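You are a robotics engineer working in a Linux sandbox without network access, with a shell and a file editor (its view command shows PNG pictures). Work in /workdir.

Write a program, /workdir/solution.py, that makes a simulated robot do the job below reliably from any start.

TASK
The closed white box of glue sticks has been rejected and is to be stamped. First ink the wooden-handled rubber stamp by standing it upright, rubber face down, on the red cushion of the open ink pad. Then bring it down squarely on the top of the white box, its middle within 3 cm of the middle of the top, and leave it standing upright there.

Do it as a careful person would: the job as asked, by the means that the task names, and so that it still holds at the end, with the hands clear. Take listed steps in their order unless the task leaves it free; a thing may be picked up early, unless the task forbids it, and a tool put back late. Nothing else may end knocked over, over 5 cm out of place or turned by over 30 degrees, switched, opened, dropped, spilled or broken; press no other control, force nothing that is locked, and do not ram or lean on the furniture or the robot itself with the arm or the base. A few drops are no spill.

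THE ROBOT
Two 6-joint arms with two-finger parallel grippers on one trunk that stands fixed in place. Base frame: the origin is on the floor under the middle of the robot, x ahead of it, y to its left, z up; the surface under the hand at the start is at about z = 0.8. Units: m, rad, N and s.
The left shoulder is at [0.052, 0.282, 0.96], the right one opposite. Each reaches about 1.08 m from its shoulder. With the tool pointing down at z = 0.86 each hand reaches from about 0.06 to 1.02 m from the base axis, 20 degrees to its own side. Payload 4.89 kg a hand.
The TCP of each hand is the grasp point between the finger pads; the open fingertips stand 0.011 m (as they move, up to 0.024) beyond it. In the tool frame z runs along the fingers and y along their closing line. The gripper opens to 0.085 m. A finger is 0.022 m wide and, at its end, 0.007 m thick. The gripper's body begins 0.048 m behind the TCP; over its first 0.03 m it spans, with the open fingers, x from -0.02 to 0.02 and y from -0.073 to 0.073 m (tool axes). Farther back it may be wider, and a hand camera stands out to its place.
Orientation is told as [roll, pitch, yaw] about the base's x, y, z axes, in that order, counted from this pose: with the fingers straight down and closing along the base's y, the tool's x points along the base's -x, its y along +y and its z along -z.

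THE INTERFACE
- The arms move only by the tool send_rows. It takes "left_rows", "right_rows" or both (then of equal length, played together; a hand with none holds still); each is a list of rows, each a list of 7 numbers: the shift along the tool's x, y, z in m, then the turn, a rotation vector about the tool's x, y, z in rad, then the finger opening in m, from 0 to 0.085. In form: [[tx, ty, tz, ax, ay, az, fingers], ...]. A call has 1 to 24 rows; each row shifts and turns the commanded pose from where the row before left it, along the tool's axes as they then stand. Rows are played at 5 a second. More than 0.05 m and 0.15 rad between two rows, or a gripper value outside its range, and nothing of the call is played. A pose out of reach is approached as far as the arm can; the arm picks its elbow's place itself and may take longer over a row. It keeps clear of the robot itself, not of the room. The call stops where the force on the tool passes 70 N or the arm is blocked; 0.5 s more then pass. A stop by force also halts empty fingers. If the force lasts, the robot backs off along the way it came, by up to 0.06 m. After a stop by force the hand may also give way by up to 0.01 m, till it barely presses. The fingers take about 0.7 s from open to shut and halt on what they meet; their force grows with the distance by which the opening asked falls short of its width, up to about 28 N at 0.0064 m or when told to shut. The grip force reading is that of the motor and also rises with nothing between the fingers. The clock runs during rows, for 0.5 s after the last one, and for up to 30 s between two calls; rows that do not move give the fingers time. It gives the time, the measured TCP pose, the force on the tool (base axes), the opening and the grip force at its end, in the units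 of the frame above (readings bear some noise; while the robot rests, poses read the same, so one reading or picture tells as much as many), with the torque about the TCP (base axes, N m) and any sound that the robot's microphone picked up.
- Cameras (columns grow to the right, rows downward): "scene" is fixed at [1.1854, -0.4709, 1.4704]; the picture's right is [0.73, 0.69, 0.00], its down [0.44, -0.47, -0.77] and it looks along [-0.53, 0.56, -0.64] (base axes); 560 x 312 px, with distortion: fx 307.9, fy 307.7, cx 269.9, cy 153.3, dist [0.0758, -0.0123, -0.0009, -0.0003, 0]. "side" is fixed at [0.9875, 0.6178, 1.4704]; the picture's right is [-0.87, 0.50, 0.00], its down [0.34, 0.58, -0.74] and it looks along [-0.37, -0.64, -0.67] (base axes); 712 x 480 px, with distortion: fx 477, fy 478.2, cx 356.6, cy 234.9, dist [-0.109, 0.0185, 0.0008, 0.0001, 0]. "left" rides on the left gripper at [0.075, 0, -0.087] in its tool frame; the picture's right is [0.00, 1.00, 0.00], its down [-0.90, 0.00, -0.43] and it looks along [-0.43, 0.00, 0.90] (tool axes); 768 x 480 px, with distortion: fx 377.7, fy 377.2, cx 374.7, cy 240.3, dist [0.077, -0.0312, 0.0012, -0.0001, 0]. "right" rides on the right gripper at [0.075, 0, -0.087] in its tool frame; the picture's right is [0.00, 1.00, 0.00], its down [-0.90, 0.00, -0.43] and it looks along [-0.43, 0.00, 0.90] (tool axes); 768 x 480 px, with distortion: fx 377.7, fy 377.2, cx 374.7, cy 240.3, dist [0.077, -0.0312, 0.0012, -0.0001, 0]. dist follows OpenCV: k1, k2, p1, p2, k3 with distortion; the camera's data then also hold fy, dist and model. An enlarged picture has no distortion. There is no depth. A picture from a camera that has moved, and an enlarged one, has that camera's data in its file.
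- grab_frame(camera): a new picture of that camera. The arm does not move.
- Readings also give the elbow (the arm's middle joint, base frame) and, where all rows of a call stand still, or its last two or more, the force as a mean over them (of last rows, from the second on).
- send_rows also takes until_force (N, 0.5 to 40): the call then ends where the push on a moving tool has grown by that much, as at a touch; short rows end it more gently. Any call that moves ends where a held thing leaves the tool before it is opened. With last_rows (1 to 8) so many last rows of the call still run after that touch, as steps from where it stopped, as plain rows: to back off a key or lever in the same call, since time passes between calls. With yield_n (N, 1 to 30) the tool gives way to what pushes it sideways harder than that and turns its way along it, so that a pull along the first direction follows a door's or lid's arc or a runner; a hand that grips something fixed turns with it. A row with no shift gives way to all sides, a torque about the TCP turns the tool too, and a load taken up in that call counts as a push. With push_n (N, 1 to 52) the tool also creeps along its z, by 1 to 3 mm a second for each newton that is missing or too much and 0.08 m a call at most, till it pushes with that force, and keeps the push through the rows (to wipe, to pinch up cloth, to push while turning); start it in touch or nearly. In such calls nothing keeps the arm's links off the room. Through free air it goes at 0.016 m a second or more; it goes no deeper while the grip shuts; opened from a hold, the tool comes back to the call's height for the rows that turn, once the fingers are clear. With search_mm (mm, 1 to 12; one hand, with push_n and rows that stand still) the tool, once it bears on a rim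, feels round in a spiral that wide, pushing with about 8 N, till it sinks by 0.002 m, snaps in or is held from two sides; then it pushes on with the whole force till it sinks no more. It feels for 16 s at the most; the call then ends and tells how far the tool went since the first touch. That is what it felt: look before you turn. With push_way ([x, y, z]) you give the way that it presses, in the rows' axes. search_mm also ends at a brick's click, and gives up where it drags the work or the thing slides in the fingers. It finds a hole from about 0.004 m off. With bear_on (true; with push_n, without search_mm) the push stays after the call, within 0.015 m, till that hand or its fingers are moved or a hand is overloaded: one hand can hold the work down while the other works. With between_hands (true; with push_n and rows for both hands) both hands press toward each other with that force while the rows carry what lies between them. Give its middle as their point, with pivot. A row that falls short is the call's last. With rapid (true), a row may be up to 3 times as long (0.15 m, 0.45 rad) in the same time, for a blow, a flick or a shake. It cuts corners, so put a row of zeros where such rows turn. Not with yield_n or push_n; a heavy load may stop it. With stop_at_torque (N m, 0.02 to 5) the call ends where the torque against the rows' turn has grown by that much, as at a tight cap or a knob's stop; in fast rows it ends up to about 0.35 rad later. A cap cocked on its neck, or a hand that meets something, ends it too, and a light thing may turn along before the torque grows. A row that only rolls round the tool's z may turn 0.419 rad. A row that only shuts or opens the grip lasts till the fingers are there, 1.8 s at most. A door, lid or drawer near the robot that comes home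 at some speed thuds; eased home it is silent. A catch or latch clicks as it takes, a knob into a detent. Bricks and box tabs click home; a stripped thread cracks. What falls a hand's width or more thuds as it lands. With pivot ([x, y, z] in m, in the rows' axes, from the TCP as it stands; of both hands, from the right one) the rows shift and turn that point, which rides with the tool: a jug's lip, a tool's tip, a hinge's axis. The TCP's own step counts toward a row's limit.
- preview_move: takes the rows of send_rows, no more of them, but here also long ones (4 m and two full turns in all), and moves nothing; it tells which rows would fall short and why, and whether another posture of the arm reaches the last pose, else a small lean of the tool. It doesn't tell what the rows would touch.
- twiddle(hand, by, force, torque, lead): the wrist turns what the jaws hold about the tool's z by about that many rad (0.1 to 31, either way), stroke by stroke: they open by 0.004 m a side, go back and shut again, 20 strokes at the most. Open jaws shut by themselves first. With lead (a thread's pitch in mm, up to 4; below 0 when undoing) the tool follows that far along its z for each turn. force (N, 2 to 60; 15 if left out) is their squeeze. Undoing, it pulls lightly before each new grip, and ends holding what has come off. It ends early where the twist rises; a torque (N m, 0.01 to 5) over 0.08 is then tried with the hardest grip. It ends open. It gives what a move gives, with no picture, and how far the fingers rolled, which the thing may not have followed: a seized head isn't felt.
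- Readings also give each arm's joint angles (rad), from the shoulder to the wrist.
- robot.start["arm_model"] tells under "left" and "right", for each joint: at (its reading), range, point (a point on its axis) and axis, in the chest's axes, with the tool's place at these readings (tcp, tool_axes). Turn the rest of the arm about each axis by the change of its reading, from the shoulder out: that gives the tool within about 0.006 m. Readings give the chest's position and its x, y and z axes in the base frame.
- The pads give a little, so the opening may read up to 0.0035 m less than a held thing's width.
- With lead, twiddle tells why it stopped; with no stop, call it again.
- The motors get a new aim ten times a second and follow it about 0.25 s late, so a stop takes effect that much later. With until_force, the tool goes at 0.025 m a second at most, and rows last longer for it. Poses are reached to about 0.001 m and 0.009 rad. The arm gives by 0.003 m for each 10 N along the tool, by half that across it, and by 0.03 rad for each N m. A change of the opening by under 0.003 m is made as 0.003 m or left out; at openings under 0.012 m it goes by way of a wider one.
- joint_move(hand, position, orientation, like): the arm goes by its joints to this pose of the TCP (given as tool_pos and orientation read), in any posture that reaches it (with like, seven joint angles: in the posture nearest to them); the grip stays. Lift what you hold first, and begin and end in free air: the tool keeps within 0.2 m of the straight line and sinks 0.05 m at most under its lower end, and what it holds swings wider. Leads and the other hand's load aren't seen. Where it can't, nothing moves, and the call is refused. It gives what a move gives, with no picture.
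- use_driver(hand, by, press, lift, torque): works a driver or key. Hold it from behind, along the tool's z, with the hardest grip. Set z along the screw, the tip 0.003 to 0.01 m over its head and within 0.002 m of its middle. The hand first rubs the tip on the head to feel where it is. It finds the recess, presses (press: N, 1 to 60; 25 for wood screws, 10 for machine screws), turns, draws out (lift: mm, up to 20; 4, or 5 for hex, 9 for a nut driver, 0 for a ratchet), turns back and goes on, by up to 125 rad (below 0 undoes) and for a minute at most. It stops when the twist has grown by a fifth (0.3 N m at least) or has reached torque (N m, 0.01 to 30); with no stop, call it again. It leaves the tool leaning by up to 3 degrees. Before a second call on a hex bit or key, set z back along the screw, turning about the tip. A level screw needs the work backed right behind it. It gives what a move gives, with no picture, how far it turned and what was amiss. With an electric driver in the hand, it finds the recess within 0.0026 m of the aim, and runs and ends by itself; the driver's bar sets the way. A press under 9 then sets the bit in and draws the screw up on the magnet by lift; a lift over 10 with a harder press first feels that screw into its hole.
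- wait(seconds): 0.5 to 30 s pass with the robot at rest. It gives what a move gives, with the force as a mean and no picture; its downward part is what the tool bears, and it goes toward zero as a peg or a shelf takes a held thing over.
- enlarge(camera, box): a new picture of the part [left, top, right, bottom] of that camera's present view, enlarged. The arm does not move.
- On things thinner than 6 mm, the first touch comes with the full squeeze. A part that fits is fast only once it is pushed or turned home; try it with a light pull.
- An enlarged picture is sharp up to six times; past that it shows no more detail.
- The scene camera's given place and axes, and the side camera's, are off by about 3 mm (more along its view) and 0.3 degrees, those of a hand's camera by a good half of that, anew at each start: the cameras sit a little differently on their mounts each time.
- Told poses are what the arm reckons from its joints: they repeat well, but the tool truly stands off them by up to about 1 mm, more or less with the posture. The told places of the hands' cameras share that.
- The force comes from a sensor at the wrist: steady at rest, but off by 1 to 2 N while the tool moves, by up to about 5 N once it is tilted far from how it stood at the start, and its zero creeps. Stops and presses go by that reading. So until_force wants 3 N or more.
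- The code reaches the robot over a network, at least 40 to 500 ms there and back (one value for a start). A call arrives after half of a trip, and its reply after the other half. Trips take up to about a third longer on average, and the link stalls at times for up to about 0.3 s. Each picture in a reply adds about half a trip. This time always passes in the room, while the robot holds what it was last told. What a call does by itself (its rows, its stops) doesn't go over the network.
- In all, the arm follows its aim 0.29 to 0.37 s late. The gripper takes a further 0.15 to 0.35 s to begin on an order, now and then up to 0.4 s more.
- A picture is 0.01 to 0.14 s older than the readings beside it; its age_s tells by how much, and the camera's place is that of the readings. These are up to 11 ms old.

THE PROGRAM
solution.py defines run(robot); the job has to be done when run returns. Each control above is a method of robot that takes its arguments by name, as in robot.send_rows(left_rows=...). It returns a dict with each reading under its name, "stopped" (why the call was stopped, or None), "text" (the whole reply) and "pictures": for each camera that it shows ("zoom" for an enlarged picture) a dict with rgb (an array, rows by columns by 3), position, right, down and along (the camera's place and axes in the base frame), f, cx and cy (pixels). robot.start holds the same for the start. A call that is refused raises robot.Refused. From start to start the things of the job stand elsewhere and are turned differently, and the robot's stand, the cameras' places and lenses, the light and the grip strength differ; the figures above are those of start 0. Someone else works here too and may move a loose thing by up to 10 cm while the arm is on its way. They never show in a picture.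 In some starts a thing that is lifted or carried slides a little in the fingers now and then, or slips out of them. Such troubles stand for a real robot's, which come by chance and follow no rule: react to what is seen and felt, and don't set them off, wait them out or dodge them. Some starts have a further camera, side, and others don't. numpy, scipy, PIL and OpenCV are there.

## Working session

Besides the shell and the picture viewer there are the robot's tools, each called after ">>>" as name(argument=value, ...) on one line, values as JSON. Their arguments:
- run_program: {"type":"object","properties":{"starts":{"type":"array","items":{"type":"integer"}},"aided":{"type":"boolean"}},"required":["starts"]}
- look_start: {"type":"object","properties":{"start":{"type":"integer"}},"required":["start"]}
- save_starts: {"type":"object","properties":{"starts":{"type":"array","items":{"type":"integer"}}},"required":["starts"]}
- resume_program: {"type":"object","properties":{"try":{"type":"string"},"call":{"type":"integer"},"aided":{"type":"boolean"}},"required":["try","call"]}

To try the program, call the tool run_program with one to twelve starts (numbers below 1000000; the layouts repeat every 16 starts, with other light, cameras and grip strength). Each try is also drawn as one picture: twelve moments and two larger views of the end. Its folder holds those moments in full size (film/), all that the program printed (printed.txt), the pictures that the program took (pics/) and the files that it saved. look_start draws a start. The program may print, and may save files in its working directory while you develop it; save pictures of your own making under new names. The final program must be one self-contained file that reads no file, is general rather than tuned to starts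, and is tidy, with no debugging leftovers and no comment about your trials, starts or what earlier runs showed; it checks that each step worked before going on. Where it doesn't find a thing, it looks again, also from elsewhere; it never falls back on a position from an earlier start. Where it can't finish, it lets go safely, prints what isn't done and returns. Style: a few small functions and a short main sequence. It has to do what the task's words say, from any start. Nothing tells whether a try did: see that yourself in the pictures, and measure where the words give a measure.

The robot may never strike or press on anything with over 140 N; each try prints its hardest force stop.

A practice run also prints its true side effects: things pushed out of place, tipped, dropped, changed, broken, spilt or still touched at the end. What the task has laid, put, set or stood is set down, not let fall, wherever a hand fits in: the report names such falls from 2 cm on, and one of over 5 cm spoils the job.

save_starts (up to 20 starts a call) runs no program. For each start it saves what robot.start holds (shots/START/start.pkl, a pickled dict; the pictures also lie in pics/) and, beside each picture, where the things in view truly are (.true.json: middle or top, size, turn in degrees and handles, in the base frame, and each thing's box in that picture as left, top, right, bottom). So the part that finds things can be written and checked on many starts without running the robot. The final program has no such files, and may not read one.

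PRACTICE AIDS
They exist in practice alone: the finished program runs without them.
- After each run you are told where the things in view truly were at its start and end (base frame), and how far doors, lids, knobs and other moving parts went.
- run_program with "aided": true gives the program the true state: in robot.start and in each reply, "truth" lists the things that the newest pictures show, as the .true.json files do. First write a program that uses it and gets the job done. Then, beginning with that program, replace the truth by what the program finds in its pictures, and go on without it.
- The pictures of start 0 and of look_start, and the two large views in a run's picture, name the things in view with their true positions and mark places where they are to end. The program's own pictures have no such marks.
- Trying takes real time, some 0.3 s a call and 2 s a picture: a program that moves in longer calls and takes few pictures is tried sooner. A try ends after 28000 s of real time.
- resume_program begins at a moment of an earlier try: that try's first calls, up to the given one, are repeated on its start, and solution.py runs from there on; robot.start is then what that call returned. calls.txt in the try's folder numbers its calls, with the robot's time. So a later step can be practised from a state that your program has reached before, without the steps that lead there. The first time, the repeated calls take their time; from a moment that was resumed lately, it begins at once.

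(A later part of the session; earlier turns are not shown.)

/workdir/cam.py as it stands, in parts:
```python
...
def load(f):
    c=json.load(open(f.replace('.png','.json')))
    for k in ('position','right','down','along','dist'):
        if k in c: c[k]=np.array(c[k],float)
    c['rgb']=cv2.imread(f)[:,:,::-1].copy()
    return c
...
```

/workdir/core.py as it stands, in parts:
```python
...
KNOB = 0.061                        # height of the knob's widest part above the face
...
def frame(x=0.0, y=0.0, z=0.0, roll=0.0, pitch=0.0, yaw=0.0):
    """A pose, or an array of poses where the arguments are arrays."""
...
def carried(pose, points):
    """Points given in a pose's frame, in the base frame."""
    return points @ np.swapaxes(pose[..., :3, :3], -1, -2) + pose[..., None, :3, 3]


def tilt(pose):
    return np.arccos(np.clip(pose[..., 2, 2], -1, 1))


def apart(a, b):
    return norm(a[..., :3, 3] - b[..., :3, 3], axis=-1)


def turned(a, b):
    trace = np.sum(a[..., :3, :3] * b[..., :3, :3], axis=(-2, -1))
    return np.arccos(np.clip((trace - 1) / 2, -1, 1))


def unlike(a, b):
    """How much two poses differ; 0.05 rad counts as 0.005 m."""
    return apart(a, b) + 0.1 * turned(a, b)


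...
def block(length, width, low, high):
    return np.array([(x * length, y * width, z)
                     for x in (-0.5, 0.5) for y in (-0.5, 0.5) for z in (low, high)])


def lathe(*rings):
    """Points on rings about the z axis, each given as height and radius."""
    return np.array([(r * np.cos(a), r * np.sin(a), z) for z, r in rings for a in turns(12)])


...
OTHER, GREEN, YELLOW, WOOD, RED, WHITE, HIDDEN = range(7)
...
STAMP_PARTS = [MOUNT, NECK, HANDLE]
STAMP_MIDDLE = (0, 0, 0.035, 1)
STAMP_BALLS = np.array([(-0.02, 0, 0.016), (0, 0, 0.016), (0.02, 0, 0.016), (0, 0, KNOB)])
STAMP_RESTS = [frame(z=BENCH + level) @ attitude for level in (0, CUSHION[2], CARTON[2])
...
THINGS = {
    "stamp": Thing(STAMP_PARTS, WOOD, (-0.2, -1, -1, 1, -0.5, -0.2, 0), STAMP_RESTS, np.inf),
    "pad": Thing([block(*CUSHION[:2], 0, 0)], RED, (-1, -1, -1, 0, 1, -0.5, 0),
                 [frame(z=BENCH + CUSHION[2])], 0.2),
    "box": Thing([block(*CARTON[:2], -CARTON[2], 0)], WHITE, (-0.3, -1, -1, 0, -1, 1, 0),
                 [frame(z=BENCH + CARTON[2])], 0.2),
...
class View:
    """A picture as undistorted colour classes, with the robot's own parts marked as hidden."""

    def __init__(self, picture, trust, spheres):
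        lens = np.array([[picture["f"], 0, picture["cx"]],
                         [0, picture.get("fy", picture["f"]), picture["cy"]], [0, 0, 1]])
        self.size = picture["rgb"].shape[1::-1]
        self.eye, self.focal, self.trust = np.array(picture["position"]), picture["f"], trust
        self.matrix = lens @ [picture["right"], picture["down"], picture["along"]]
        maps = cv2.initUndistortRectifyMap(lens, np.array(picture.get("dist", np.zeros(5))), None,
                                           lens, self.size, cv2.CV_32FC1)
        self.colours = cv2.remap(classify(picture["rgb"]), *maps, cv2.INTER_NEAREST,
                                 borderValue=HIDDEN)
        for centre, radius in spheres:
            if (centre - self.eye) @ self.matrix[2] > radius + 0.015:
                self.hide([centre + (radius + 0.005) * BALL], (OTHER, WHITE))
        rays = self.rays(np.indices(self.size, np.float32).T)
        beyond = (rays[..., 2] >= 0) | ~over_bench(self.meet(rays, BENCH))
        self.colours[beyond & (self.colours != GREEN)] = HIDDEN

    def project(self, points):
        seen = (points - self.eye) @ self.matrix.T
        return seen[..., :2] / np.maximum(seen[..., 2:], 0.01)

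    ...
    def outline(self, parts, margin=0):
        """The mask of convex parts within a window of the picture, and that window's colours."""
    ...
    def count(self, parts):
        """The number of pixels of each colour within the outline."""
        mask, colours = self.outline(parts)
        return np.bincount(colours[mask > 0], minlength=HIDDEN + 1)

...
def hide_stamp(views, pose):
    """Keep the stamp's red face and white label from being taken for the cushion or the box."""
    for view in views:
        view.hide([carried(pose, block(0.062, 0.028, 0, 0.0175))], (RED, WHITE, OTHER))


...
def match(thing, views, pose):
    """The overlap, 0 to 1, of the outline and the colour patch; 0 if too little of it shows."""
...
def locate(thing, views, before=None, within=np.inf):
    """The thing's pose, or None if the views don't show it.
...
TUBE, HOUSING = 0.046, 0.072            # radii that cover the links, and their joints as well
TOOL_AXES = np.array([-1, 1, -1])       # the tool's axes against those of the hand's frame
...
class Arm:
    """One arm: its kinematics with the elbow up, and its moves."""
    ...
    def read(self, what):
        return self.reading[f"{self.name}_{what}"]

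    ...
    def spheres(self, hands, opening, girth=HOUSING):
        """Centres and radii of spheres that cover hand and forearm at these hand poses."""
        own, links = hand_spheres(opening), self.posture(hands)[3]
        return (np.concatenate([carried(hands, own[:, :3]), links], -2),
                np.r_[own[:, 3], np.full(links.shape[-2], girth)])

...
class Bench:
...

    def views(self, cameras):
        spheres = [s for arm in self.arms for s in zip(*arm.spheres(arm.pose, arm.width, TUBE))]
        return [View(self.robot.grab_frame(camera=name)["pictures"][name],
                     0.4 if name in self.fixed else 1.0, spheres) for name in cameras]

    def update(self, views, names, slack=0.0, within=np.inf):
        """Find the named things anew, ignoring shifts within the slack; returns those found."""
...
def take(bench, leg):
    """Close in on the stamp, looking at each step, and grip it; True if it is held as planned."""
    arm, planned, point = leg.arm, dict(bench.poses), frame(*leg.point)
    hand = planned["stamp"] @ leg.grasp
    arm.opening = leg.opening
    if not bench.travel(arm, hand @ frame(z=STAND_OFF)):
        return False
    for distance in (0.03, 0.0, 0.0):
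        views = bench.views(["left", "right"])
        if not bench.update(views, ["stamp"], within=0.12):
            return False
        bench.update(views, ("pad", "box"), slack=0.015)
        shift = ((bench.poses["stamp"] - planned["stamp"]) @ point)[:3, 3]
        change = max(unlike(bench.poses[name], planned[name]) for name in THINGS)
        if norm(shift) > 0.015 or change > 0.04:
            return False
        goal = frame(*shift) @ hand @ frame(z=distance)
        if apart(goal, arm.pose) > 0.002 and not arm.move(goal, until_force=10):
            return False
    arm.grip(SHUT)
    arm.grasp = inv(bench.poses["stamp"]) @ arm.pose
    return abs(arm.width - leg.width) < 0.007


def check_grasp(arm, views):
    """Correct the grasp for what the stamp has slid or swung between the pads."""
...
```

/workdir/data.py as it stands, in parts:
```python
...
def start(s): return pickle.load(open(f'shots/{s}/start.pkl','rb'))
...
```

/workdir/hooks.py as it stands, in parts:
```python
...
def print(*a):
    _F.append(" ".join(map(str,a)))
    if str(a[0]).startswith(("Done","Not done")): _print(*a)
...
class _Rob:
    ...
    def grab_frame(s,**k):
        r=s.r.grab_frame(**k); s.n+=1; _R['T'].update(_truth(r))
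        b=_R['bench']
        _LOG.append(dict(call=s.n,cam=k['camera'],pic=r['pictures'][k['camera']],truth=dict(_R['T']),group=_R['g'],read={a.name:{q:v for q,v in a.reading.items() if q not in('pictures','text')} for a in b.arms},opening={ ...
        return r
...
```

View /workdir/v/ink.png

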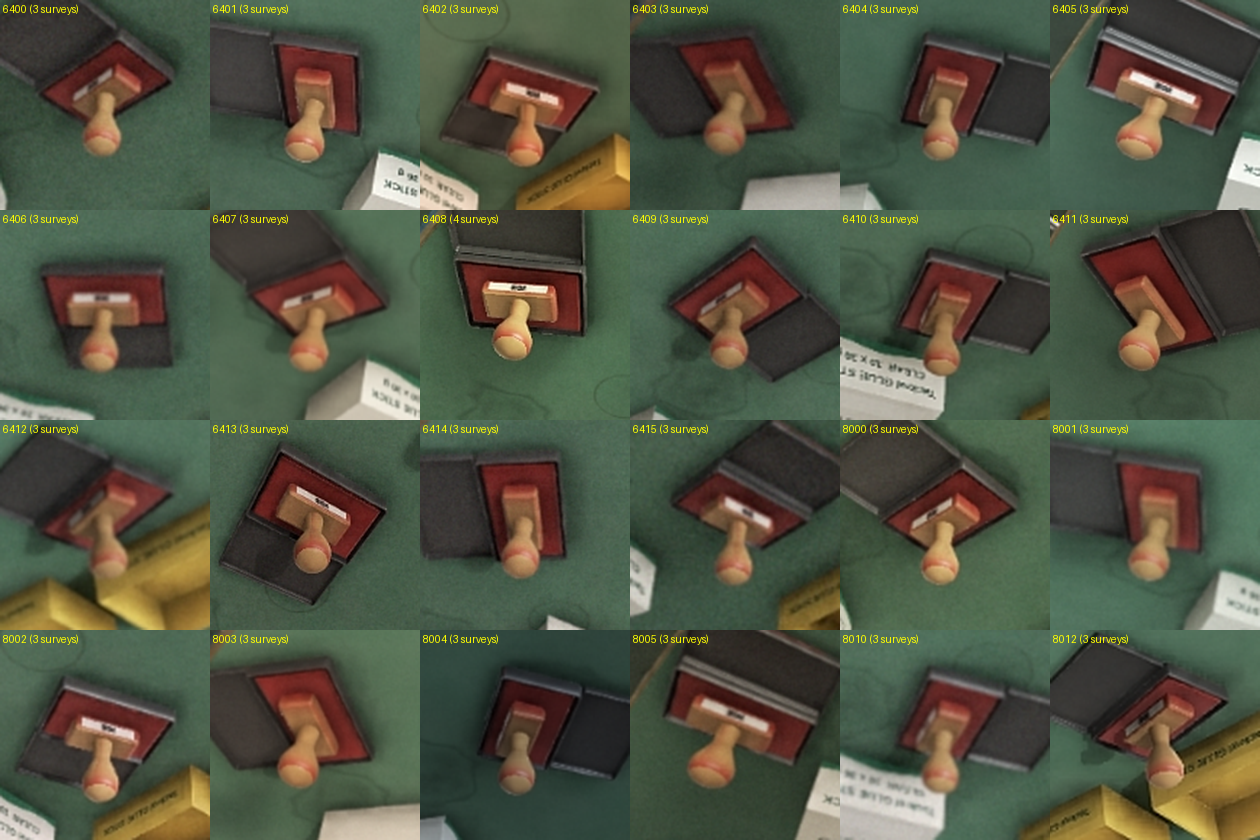

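View /workdir/runs/019_start6412/film.png

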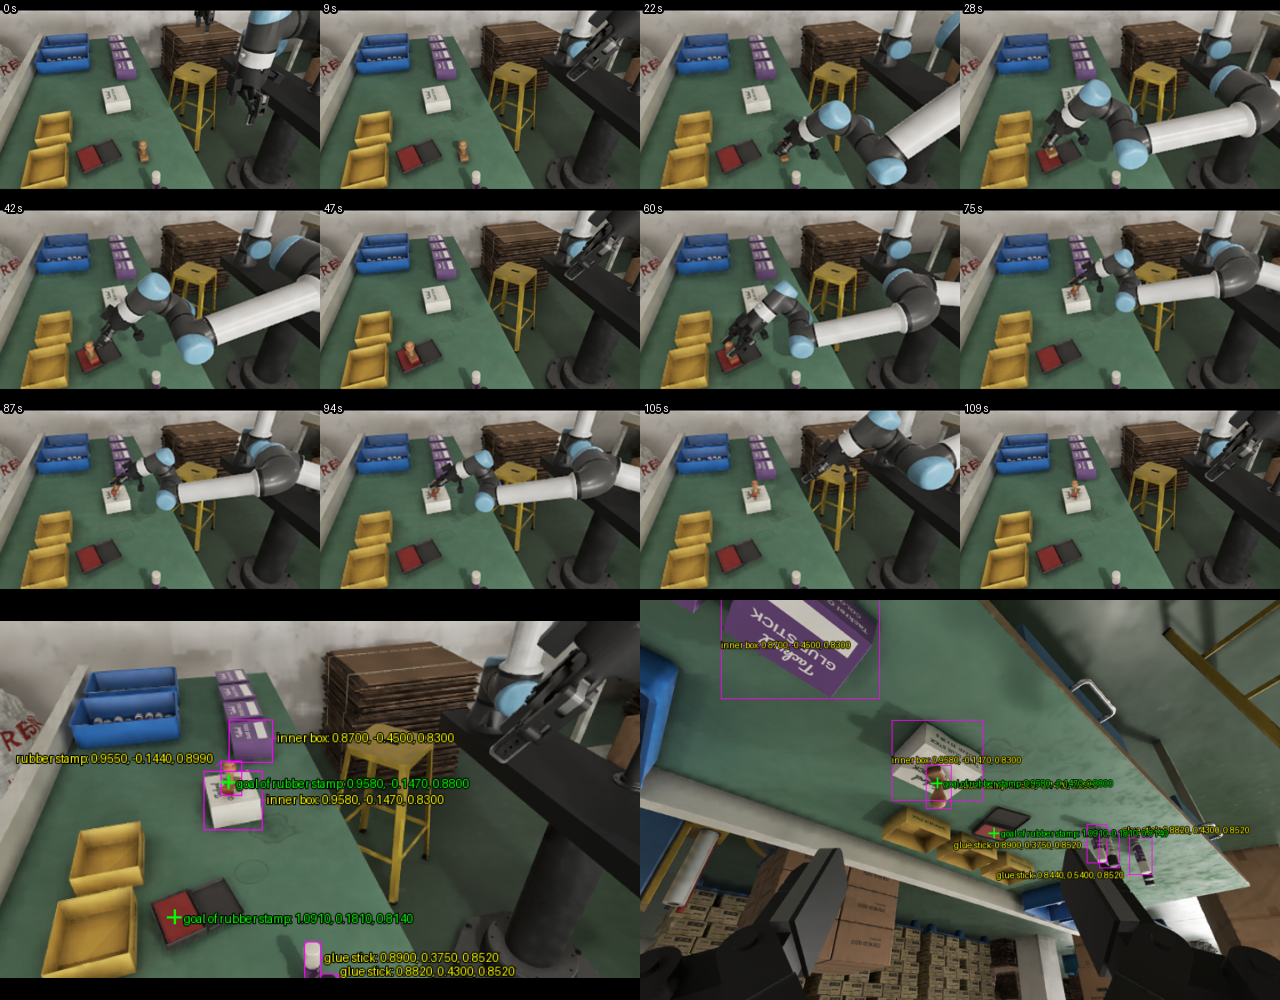

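View /workdir/runs/019_start8002/film.png

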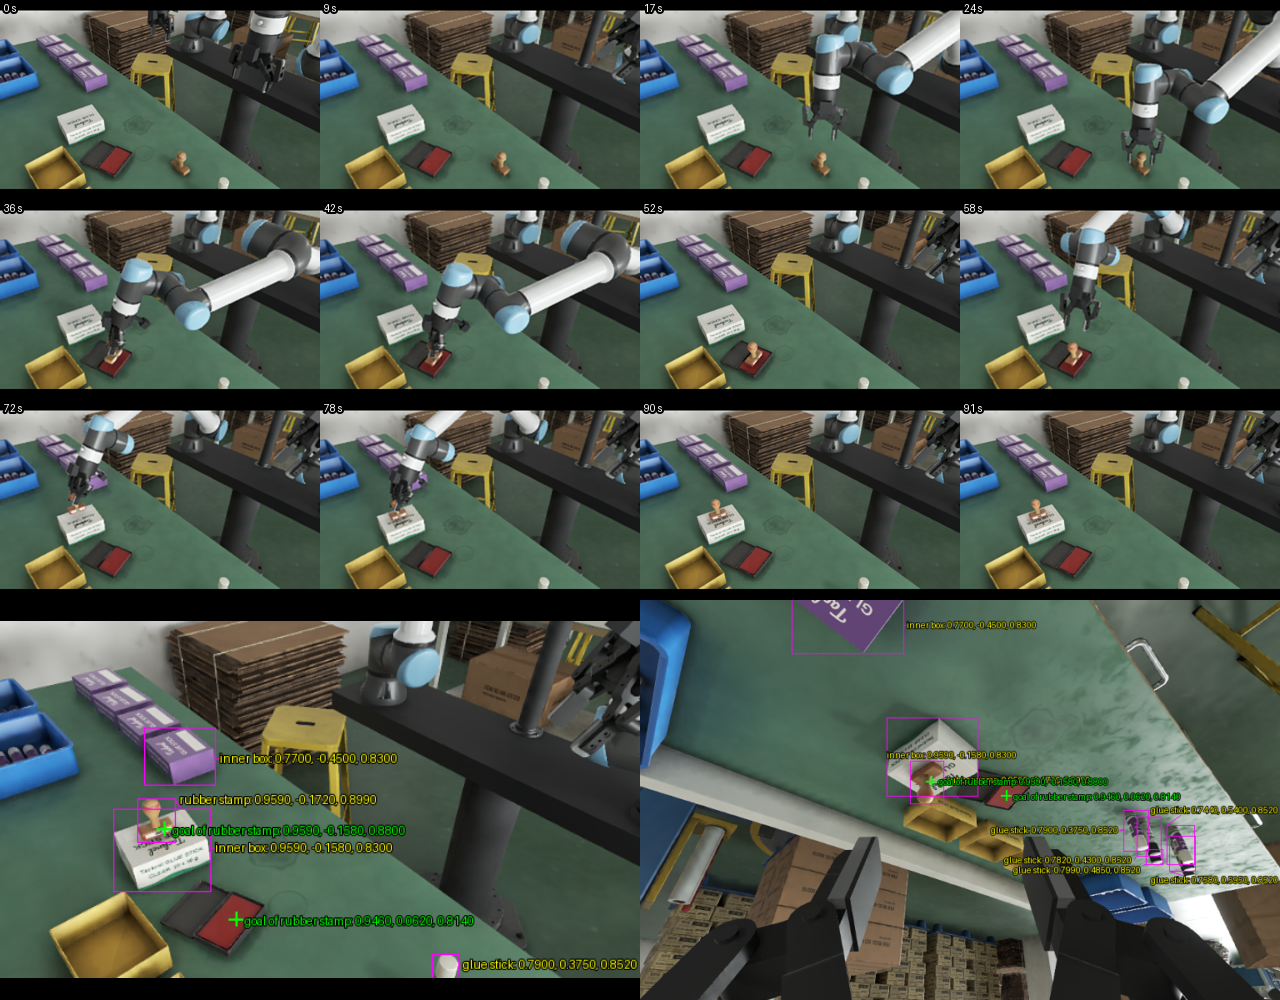

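```bash
cd /workdir && cat > replay_box.py <<'E'
import glob, json, sys, pickle, numpy as np
from PIL import Image
import core as C
from core import *
r=sys.argv[1]; truth=np.array(list(map(float,sys.argv[2:4])))
st=pickle.load(open(sorted(glob.glob('shots/*/start.pkl'))[0],'rb'))
class R: start=st
arms={n:Arm(R,n) for n in ('left','right')}
def pic(f):
    c=json.load(open(f[:-4]+'.json')); c['rgb']=np.array(Image.open(f).convert('RGB')); return c
def hand(c):
    B=np.array([c['right'],c['down'],c['along']]).T
    T=np.array([[0,1,0],[-0.9,0,-0.43],[-0.43,0,0.9]],float); T/=np.linalg.norm(T,axis=1,keepdims=True)
    Rt=B@T
    p=np.array(c['position'])-Rt@np.array([0.075,0,-0.087])
    H=np.eye(4); H[:3,:3]=Rt*TOOL_AXES; H[:3,3]=p; return H
fs=[f for f in sorted(glob.glob(r+'/pics/*.png')) if not f.split('/')[-1].startswith('000')]
groups=[]
for f in fs:
    if f.endswith('left.png'): groups.append([])
    groups[-1].append(f)
box=None;stamp=None
for g in groups:
    ps={f[:-4].split('_')[-1]:pic(f) for f in g}
    H={n:hand(ps[n]) for n in arms}
    sp=[s for n,a in arms.items() for s in zip(*a.spheres(H[n],0.05,TUBE))]
    views=[View(p,1.0 if n in arms else 0.4,sp) for n,p in ps.items()]
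    s=locate(THINGS['stamp'],views,stamp)
    if s is not None:
        stamp=s; hide_stamp(views,s)
    b=locate(THINGS['box'],views,box)
    sl=0 if len(g)>2 else 0.015
    took=b is not None and (box is None or unlike(b,box)>=sl)
    if took: box=b
    print(g[0][-12:],len(g),'box err mm',None if b is None else np.round(1000*(b[:2,3]-truth),1),'fit',None if b is None else round(match(THINGS['box'],views,b),2),'took',took,
          'R',np.round(H['right'][:3,3],3),'L',np.round(H['left'][:3,3],3),'stamp',None if s is None else np.round(s[:3,3],3))
E
python replay_box.py runs/019_start8002 0.959 -0.158
```

```text
004_left.png 4 box err mm [-1.5 -0.2] fit 0.9 took True R [ 0.659 -0.38   1.22 ] L [0.66  0.381 1.219] stamp [0.793 0.217 0.8  ]
010_left.png 2 box err mm [0.1 2.9] fit 0.97 took False R [ 0.659 -0.38   1.22 ] L [0.771 0.196 0.933] stamp [0.795 0.221 0.8  ]
013_left.png 2 box err mm [0.2 2.9] fit 0.97 took False R [ 0.659 -0.38   1.22 ] L [0.787 0.213 0.886] stamp [0.795 0.221 0.8  ]
017_left.png 2 box err mm [0.1 2.8] fit 0.97 took False R [ 0.659 -0.38   1.22 ] L [0.794 0.22  0.858] stamp [0.796 0.221 0.8  ]
023_left.png 2 box err mm [-1.2 -8.6] fit 0.89 took False R [ 0.659 -0.38   1.22 ] L [0.945 0.057 0.901] stamp [0.972 0.043 0.814]
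027_left.png 2 box err mm [ -2.6 -12.6] fit 0.86 took True R [ 0.659 -0.38   1.22 ] L [0.949 0.057 0.885] stamp [0.96  0.05  0.814]
030_left.png 2 box err mm [ -3.  -13.5] fit 0.84 took False R [ 0.659 -0.38   1.22 ] L [0.949 0.057 0.873] stamp [0.95  0.056 0.814]
038_left.png 4 box err mm [-1.1  0.1] fit 0.9 took True R [ 0.659 -0.38   1.22 ] L [0.661 0.379 1.221] stamp [0.949 0.054 0.814]
044_left.png 2 box err mm [ 3.7 -4.4] fit 0.91 took False R [0.909 0.031 0.942] L [0.661 0.38  1.221] stamp [0.949 0.057 0.814]
047_left.png 2 box err mm [  2.3 -14.1] fit 0.92 took True R [0.932 0.047 0.9  ] L [0.661 0.379 1.221] stamp [0.949 0.058 0.814]
051_left.png 2 box err mm [  4.8 -16.2] fit 0.94 took False R [0.946 0.057 0.875] L [0.661 0.379 1.221] stamp [0.95  0.059 0.814]
056_left.png 2 box err mm [ 0.1 -1.4] fit 0.92 took False R [ 0.957 -0.173  0.95 ] L [0.661 0.379 1.221] stamp [ 0.997 -0.174  0.909]
059_left.png 2 box err mm [ 0.3 -1.5] fit 0.92 took False R [ 0.958 -0.172  0.935] L [0.661 0.379 1.221] stamp [ 0.993 -0.174  0.904]
063_left.png 2 box err mm [ 1.2 -1. ] fit 0.92 took True R [ 0.957 -0.172  0.92 ] L [0.661 0.379 1.221] stamp [ 0.992 -0.174  0.892]
070_left.png 4 box err mm [-0.9 -0.1] fit 0.88 took True R [ 0.658 -0.378  1.222] L [0.661 0.379 1.221] stamp [ 0.959 -0.175  0.86 ]
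```

```bash
cd /workdir && cat > replay_all.py <<'E'
import glob, json, sys, pickle, numpy as np
from multiprocessing import Pool
from PIL import Image
from core import *
st=pickle.load(open(sorted(glob.glob('shots/*/start.pkl'))[0],'rb'))
class R: start=st
arms={n:Arm(R,n) for n in ('left','right')}
def pic(f):
    c=json.load(open(f[:-4]+'.json')); c['rgb']=np.array(Image.open(f).convert('RGB')); return c
def hand(c):
    B=np.array([c['right'],c['down'],c['along']]).T
    T=np.array([[0,1,0],[-0.9,0,-0.43],[-0.43,0,0.9]],float); T/=np.linalg.norm(T,axis=1,keepdims=True)
    Rt=B@T
    p=np.array(c['position'])-Rt@np.array([0.075,0,-0.087])
    H=np.eye(4); H[:3,:3]=Rt*TOOL_AXES; H[:3,3]=p; return H
def groups_of(r):
    groups=[]
    for f in sorted(glob.glob(r+'/pics/*.png')):
        if f.split('/')[-1].startswith('000'): continue
        if f.endswith('left.png'): groups.append([])
        groups[-1].append(f)
    return groups
def views_of(g,width=0.05):
    ps={f[:-4].split('_')[-1]:pic(f) for f in g}
    H={n:hand(ps[n]) for n in arms}
    sp=[s for n,a in arms.items() for s in zip(*a.spheres(H[n],width,TUBE))]
    return [View(p,1.0 if n in arms else 0.4,sp) for n,p in ps.items()],H
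def one(r):
    known={};out=[]
    for g in groups_of(r):
        views,H=views_of(g)
        low=min(H.values(),key=lambda h:h[2,3])
        s=locate(THINGS['stamp'],views,known.get('stamp'))
        if s is not None: known['stamp']=s; hide_stamp(views,s)
        for n in ('pad','box'):
            t=THINGS[n]; b=locate(t,views,known.get(n))
            if b is None: continue
            if len(g)>2: known[n]=b; continue
            k=known[n]
            ms=[match(t,views,frame(*d)@k) for d in ((.02,0),(-.02,0),(0,.02),(0,-.02))]
            out.append((r[-4:],g[0][-12:-9],n,1000*apart(b,k),1000*unlike(b,k),match(t,views,b),match(t,views,k),max(ms),1000*np.linalg.norm(low[:2,3]-k[:2,3])))
    return out
if __name__=='__main__':
    with Pool(4) as p: res=sum(p.map(one,sys.argv[1:]),[])
    pickle.dump(res,open('replay.pkl','wb'))
    for n in ('pad','box'):
        for lab,f in (('hand over it',lambda x:x[8]<50),('hand elsewhere',lambda x:x[8]>=50)):
            a=np.array([x[3:] for x in res if x[2]==n and f(x)])
            print(n,lab,len(a),'apart pct50/90/max',np.round(np.percentile(a[:,0],[50,90,100]),1),'unlike',np.round(np.percentile(a[:,1],[50,90,100]),1),'gain',np.round(np.percentile(a[:,2]-a[:,3],[50,90,100]),2))
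    for x in res:
        if x[4]>=12: print(x[:3],np.round(x[3:],2))
E
nproc; time python replay_all.py runs/018_* runs/019_*
```

```text
2
pad hand over it 141 apart pct50/90/max [2.5 4.5 7.1] unlike [ 3.9  6.6 11.8] gain [0.06 0.12 0.18]
pad hand elsewhere 148 apart pct50/90/max [4.1 7.1 9.9] unlike [ 6.6 11.  19.5] gain [0.03 0.12 0.19]
box hand over it 83 apart pct50/90/max [1.6 3.3 6. ] unlike [2.6 5.4 7.2] gain [0.01 0.02 0.04]
box hand elsewhere 209 apart pct50/90/max [ 3.1  7.7 22.4] unlike [ 4.5 11.6 33.6] gain [0.01 0.05 0.26]
('6402', '013', 'pad') [  6.05  12.34   0.88   0.84   0.62 220.92]
('6402', '044', 'box') [  9.05  13.82   0.94   0.82   0.69 203.03]
('6402', '047', 'box') [ 13.51  13.91   0.9    0.7    0.65 213.78]
('6402', '051', 'box') [ 16.62  25.38   0.92   0.71   0.72 220.24]
('6405', '052', 'box') [  4.41  12.72   0.88   0.82   0.68 168.83]
('6410', '046', 'box') [  6.77  13.11   0.91   0.86   0.81 161.17]
('6410', '050', 'box') [ 11.9   23.6    0.89   0.76   0.75 165.5 ]
('6411', '013', 'pad') [  4.23  15.56   0.83   0.78   0.63 195.65]
('6411', '064', 'pad') [  5.04  12.05   0.87   0.84   0.58 310.69]
('6414', '017', 'box') [  3.26  12.32   0.89   0.86   0.78 214.9 ]
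('6414', '046', 'box') [ 13.63  14.54   0.89   0.85   0.86 258.55]
('6414', '050', 'box') [ 20.27  31.19   0.87   0.83   0.84 245.36]
('6415', '017', 'box') [ 10.75  14.7    0.87   0.83   0.75 322.96]
('8002', '017', 'pad') [  6.35  12.39   0.87   0.84   0.67 223.68]
('8002', '027', 'box') [ 12.43  16.19   0.86   0.84   0.83 215.81]
('8002', '030', 'box') [ 14.18  16.45   0.84   0.82   0.81 215.75]
('8002', '044', 'box') [  7.01  15.79   0.91   0.86   0.71 194.74]
('8002', '047', 'box') [ 14.68  14.76   0.92   0.66   0.81 205.91]
('8002', '051', 'box') [ 22.44  33.59   0.93   0.67   0.84 214.09]
('8003', '017', 'pad') [  4.58  15.94   0.8    0.72   0.61 174.8 ]
('8003', '029', 'box') [  7.7   12.79   0.93   0.89   0.79 204.29]
('8004', '017', 'pad') [  5.19  13.38   0.8    0.79   0.62 165.06]
('8010', '013', 'pad') [  2.51  13.43   0.83   0.81   0.6  229.68]
('8010', '046', 'box') [  8.72  14.21   0.92   0.88   0.83 160.02]
('8010', '050', 'box') [ 17.47  30.71   0.91   0.8    0.78 163.63]
('8012', '017', 'pad') [  5.52  19.54   0.85   0.84   0.74 199.39]
real	2m24.540s
user	4m19.832s
sys	0m8.155s
```

```bash
cd /workdir && sed -n '44,77p' runs/019_start6412/calls.txt | tr '\n' ';'; echo; python - <<'E'
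import sys; sys.argv=['x']
from replay_all import *
from PIL import ImageDraw
for r in ('runs/019_start6412',):
    gs=groups_of(r)
    sel=gs[-9:-1]
    o=Image.new('RGB',(4*384,2*300))
    for i,g in enumerate(sel):
        H=hand(pic(g[0]))
        print(g[0][-12:],np.round(H[:3,3],4),np.round(np.degrees(Rotation.from_matrix(H[:3,:3]).as_euler('xyz')),1))
        im=Image.open(g[0]).convert('RGB').crop((130,40,640,440)).resize((384,300))
        ImageDraw.Draw(im).text((3,3),g[0][-12:],fill=(255,255,0))
        o.paste(im,((i%4)*384,(i//4)*300))
    o.save('v/a.png')
E
```

```text
44 67.5 s send_rows;45 71.0 s send_rows;46 71.1 s grab_frame;47 71.3 s grab_frame;48 75.1 s send_rows;49 75.2 s grab_frame;50 75.3 s grab_frame;51 77.9 s send_rows;52 78.0 s grab_frame;53 78.2 s grab_frame;54 81.0 s send_rows;55 81.0 s grab_frame;56 81.2 s grab_frame;57 84.4 s send_rows;58 84.5 s grab_frame;59 84.6 s grab_frame;60 87.4 s send_rows;61 87.5 s grab_frame;62 87.6 s grab_frame;63 90.0 s send_rows;64 90.1 s grab_frame;65 90.3 s grab_frame;66 93.5 s send_rows;67 93.6 s grab_frame;68 93.8 s grab_frame;69 96.1 s send_rows;70 99.1 s send_rows;71 101.5 s send_rows;72 105.1 s send_rows;73 108.5 s send_rows;74 108.6 s grab_frame;75 108.7 s grab_frame;76 108.9 s grab_frame;77 109.1 s grab_frame;
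056_left.png [ 0.952  -0.1434  0.95  ] [  0.7 -55.2 -32.8]
060_left.png [ 0.9534 -0.1426  0.9337] [  7.7 -58.6 -39.6]
063_left.png [ 0.9575 -0.1441  0.9262] [  6.1 -55.7 -36.9]
067_left.png [ 0.9527 -0.1425  0.9341] [  9.3 -58.4 -40.4]
070_left.png [ 0.9579 -0.1452  0.9264] [  6.1 -54.6 -35.7]
074_left.png [ 0.9509 -0.1417  0.9344] [  8.4 -58.4 -37.6]
077_left.png [ 0.9551 -0.1428  0.9274] [  6.9 -58.1 -34.9]
081_left.png [ 0.9548 -0.1428  0.9209] [  7.1 -58.1 -35. ]
```

View /workdir/v/a.png

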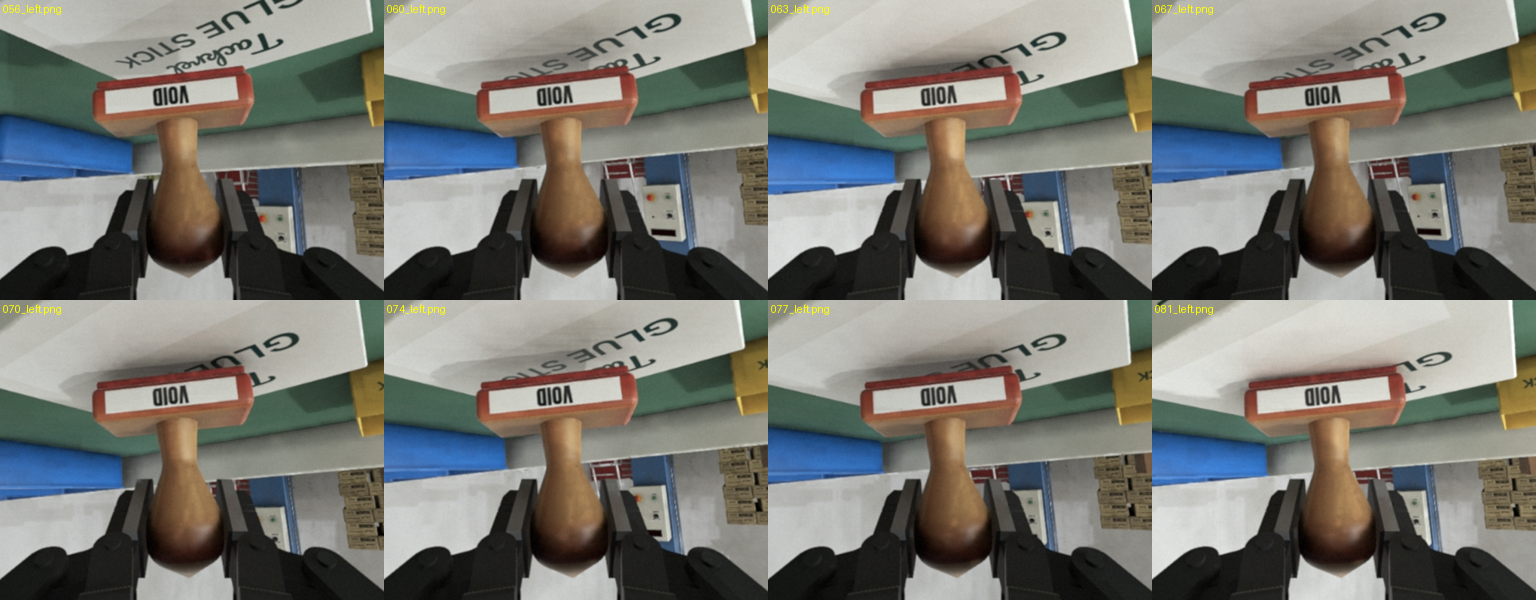

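```bash
cd /workdir && cat > replay_grasp.py <<'E'
import sys
from replay_all import *
import core
class FakeArm:
    def __init__(s,pose,grasp): s.pose,s.grasp=pose,grasp
def run(r,show=False):
    gs=groups_of(r); calls=open(r+'/calls.txt').read().split('\n')
    stamp=None; n=0; arm=None; out=[]; tiles=[]
    for g in gs:
        if len(g)>2:
            views,H=views_of(g,0.06); stamp=locate(THINGS['stamp'],views,stamp); n=0; arm=None; continue
        n+=1
        views,H=views_of(g,0.06 if n<=3 else 0.031)
        name=min(H,key=lambda k:H[k][2,3]); low=H[name]
        if n<=3:
            s=locate(THINGS['stamp'],views,stamp,0.12); stamp=stamp if s is None else s
            arm=FakeArm(low,inv(stamp)@low); g0=arm.grasp.copy(); continue
        arm.pose=low; b=arm.grasp.copy()
        vs=[__import__('copy').deepcopy(v) for v in views] if show else None
        check_grasp(arm,views)
        now=low@inv(arm.grasp); was=low@inv(b); first=low@inv(g0)
        out.append((r[-4:],g[0][-12:-9],1000*apart(now,was),np.degrees(turned(now,was)),1000*apart(now,first),np.degrees(turned(now,first)),np.degrees(tilt(low))))
        if show:
            v=vs[0 if name=='left' else 1]
            print(g[0][-12:-9],'vs first mm',np.round(1000*(now-first)[:3,3],1),'rot',np.round(np.degrees(Rotation.from_matrix(now[:3,:3]@first[:3,:3].T).as_rotvec()),1),'match',round(match(THINGS['stamp'],vs,now),2),'first',round(match(THINGS['stamp'],vs,first),2))
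            pal=np.array([(60,60,60),(0,120,0),(220,220,0),(200,140,70),(220,0,0),(255,255,255),(0,0,160)],np.uint8)
            im=np.ascontiguousarray(pal[v.colours])
            for pose,col in ((first,(0,255,255)),(now,(255,0,255))):
                for part in STAMP_PARTS: cv2.polylines(im,[cv2.convexHull(np.int32(v.project(carried(pose,part))))],True,col,1)
            tiles.append(im[60:440,200:560])
    if show:
        tiles=tiles[-8:]; tiles+= [0*tiles[0]]*(8-len(tiles))
        Image.fromarray(np.vstack([np.hstack(tiles[:4]),np.hstack(tiles[4:])])).save('v/a.png')
    return out
if __name__=='__main__':
    if len(sys.argv)==2: run(sys.argv[1],True)
    else:
        with Pool(2) as p: res=sum(p.map(run,sys.argv[1:]),[])
        a=np.array([x[2:] for x in res]); print(len(a),np.round(np.percentile(a,[50,90,100],axis=0),1))
        for x in res:
            if x[4]>3.5 or x[5]>3: print(x[:2],np.round(x[2:],1))
E
python replay_grasp.py runs/019_start6412
```

```text
022 vs first mm [ 1.5 -0.4 -0.5] rot [ 0.3  0.2 -1. ] match 0.88 first 0.86
025 vs first mm [ 1.5 -0.2 -0.6] rot [ 0.6  0.4 -1.4] match 0.88 first 0.86
029 vs first mm [ 4.  -1.1  0.1] rot [ 0.4 -0.4 -1.7] match 0.88 first 0.84
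056 vs first mm [-6.  -1.   0.4] rot [-0.4  6.1  0.8] match 0.78 first 0.69
060 vs first mm [-7.3 -0.4  7.5] rot [-1.9  2.4 -1.8] match 0.83 first 0.69
063 vs first mm [-5.1 -2.3 -0.2] rot [-1.5  6.  -1.6] match 0.8 first 0.7
067 vs first mm [-7.2 -1.   7.2] rot [-1.4  3.4 -4.9] match 0.82 first 0.69
070 vs first mm [-4.9 -2.1 -0.1] rot [-0.9  6.1 -0.3] match 0.81 first 0.69
074 vs first mm [-6.4 -1.5  6.5] rot [-1.1  3.8 -3.7] match 0.81 first 0.7
077 vs first mm [-5.  -1.9  6. ] rot [-1.   0.9 -3.8] match 0.78 first 0.71
081 vs first mm [-4.8 -0.7  3. ] rot [ 4.2  0.7 -3.8] match 0.78 first 0.7
```

View /workdir/v/a.png

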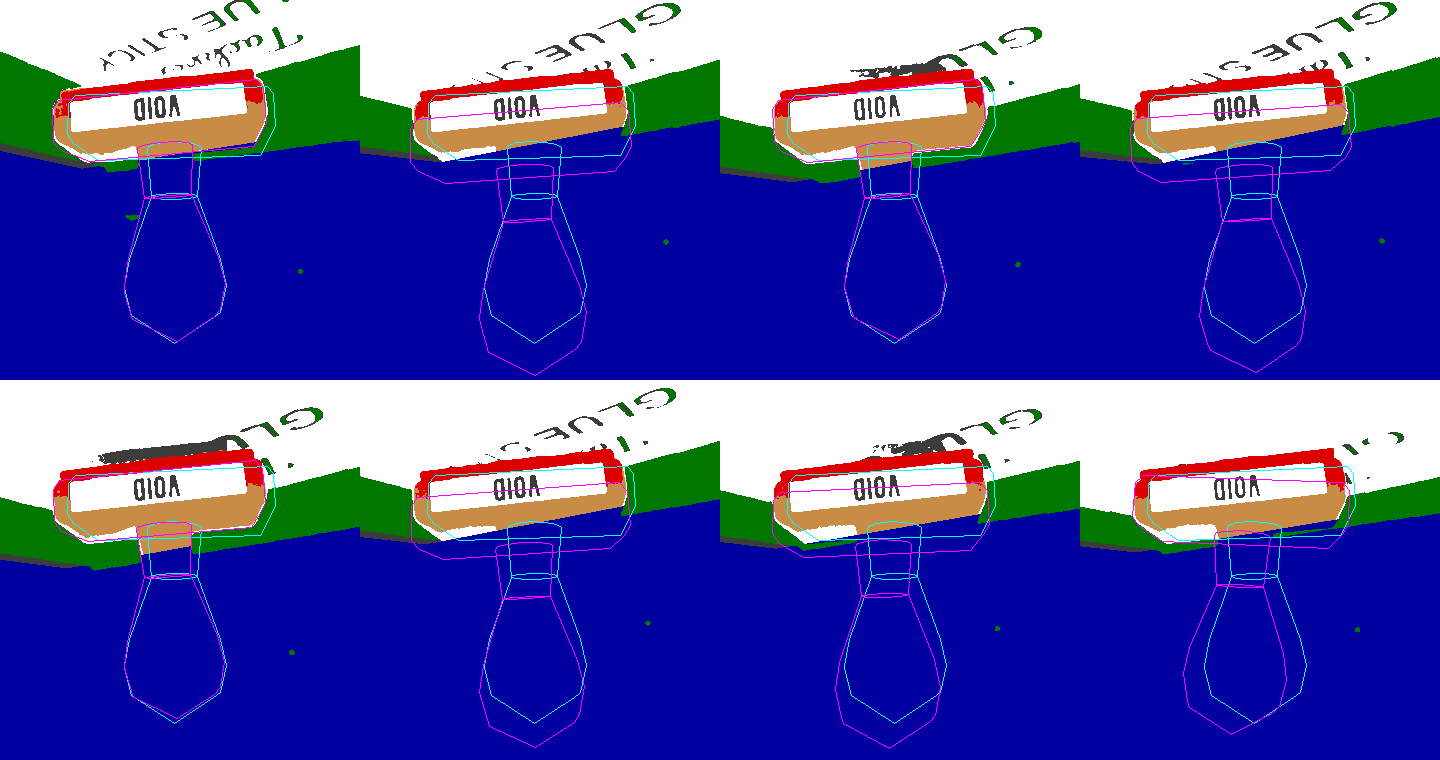

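```bash
cd /workdir && cp core.py core_v18.py && python - <<'E'
s=open('core.py').read()
def rep(a,b):
    global s
    assert s.count(a)==1,(s.count(a),a)
    s=s.replace(a,b)
rep('''STAMP_MIDDLE = (0, 0, 0.035, 1)
''','''STAMP_HALO = [block(0.074, 0.04, -0.005, 0.024), lathe((0.02, 0.016), (KNOB, 0.023), (0.085, 0.015))]
STAMP_MIDDLE = (0, 0, 0.035, 1)
''')
rep('''    """A picture as undistorted colour classes, with the robot's own parts marked as hidden."""

    def __init__(self, picture, trust, spheres):''','''    """A picture as undistorted colour classes.

    The robot's own parts count as hidden, and so does the room beyond the bench, except where
    one of the convex parts of the foreground stands before it.
    """

    def __init__(self, picture, trust, spheres, foreground):''')
rep('''        self.colours[beyond & (self.colours != GREEN)] = HIDDEN
''','''        mask, window = self.outline(foreground)
        spared = window[mask > 0]
        self.colours[beyond & (self.colours != GREEN)] = HIDDEN
        window[mask > 0] = spared
''')
rep('''    def views(self, cameras):
        spheres = [s for arm in self.arms for s in zip(*arm.spheres(arm.pose, arm.width, TUBE))]
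        return [View(self.robot.grab_frame(camera=name)["pictures"][name],
                     0.4 if name in self.fixed else 1.0, spheres) for name in cameras]
''','''    def views(self, cameras, foreground=()):
        spheres = [s for arm in self.arms for s in zip(*arm.spheres(arm.pose, arm.width, TUBE))]
        return [View(self.robot.grab_frame(camera=name)["pictures"][name],
                     0.4 if name in self.fixed else 1.0, spheres, foreground) for name in cameras]

    def close_views(self, stamp):
        """The views from both hands, with the stamp expected at this pose."""
        return self.views(["left", "right"], [carried(stamp, part) for part in STAMP_HALO])
''')
rep('''        views = bench.views(["left", "right"])
        if not bench.update(views, ["stamp"], within=0.12):
            return False
        bench.update(views, ("pad", "box"), slack=0.015)
''','''        views = bench.close_views(bench.poses["stamp"])
        if not bench.update(views, ["stamp"], within=0.12):
            return False
        bench.update(views, ("pad", "box"), slack=0.04)
''')
rep('''            views = bench.views(["left", "right"])
            check_grasp(arm, views)''','''            views = bench.close_views(arm.pose @ inv(arm.grasp))
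            check_grasp(arm, views)''')
open('core.py','w').write(s)

s=open('replay_all.py').read()
s=s.replace("def views_of(g,width=0.05):","def views_of(g,width=0.05,stamp=None):")
s=s.replace("View(p,1.0 if n in arms else 0.4,sp) for","View(p,1.0 if n in arms else 0.4,sp,[] if stamp is None or os.environ.get('OLD') else [carried(stamp,q) for q in STAMP_HALO]) for")
s=s.replace("import glob,","import os, glob,")
open('replay_all.py','w').write(s)
s=open('replay_grasp.py').read()
s=s.replace("views,H=views_of(g,0.06 if n<=3 else 0.031)","""low=min((hand(pic(f)) for f in g),key=lambda h:h[2,3])
        views,H=views_of(g,0.06 if n<=3 else 0.031,stamp if n<=3 else low@inv(arm.grasp))""")
open('replay_grasp.py','w').write(s)
E
awk 'length>100' core.py; python replay_grasp.py runs/019_start6412
```

```text
STAMP_HALO = [block(0.074, 0.04, -0.005, 0.024), lathe((0.02, 0.016), (KNOB, 0.023), (0.085, 0.015))]
022 vs first mm [ 1.6 -0.6 -0.4] rot [-0.5  0.4 -1.7] match 0.89 first 0.88
025 vs first mm [ 2.5 -0.5 -1. ] rot [-0.5  0.2 -2.1] match 0.9 first 0.88
029 vs first mm [ 3.9 -1.7  0.1] rot [-0.5 -0.  -1.9] match 0.89 first 0.86
056 vs first mm [-4.7 -1.8  0.2] rot [-1.7  4.4  0.1] match 0.87 first 0.81
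060 vs first mm [-4.7 -2.   0.6] rot [-2.1  4.2  0.1] match 0.88 first 0.83
063 vs first mm [-4.6 -2.1 -0.4] rot [-2.3  4.4  0.4] match 0.88 first 0.81
067 vs first mm [-4.4 -2.3  0.2] rot [-2.3  4.4 -0.1] match 0.88 first 0.83
070 vs first mm [-3.9 -2.8 -0.4] rot [-2.5  4.7  0.4] match 0.88 first 0.81
074 vs first mm [-4.  -2.9  0.1] rot [-2.7  4.5 -0.1] match 0.88 first 0.83
077 vs first mm [-4.  -2.8  0.1] rot [-2.7  4.5 -0.2] match 0.88 first 0.83
081 vs first mm [-4.4 -2.5 -0.2] rot [-2.5  5.  -0.7] match 0.88 first 0.82
```

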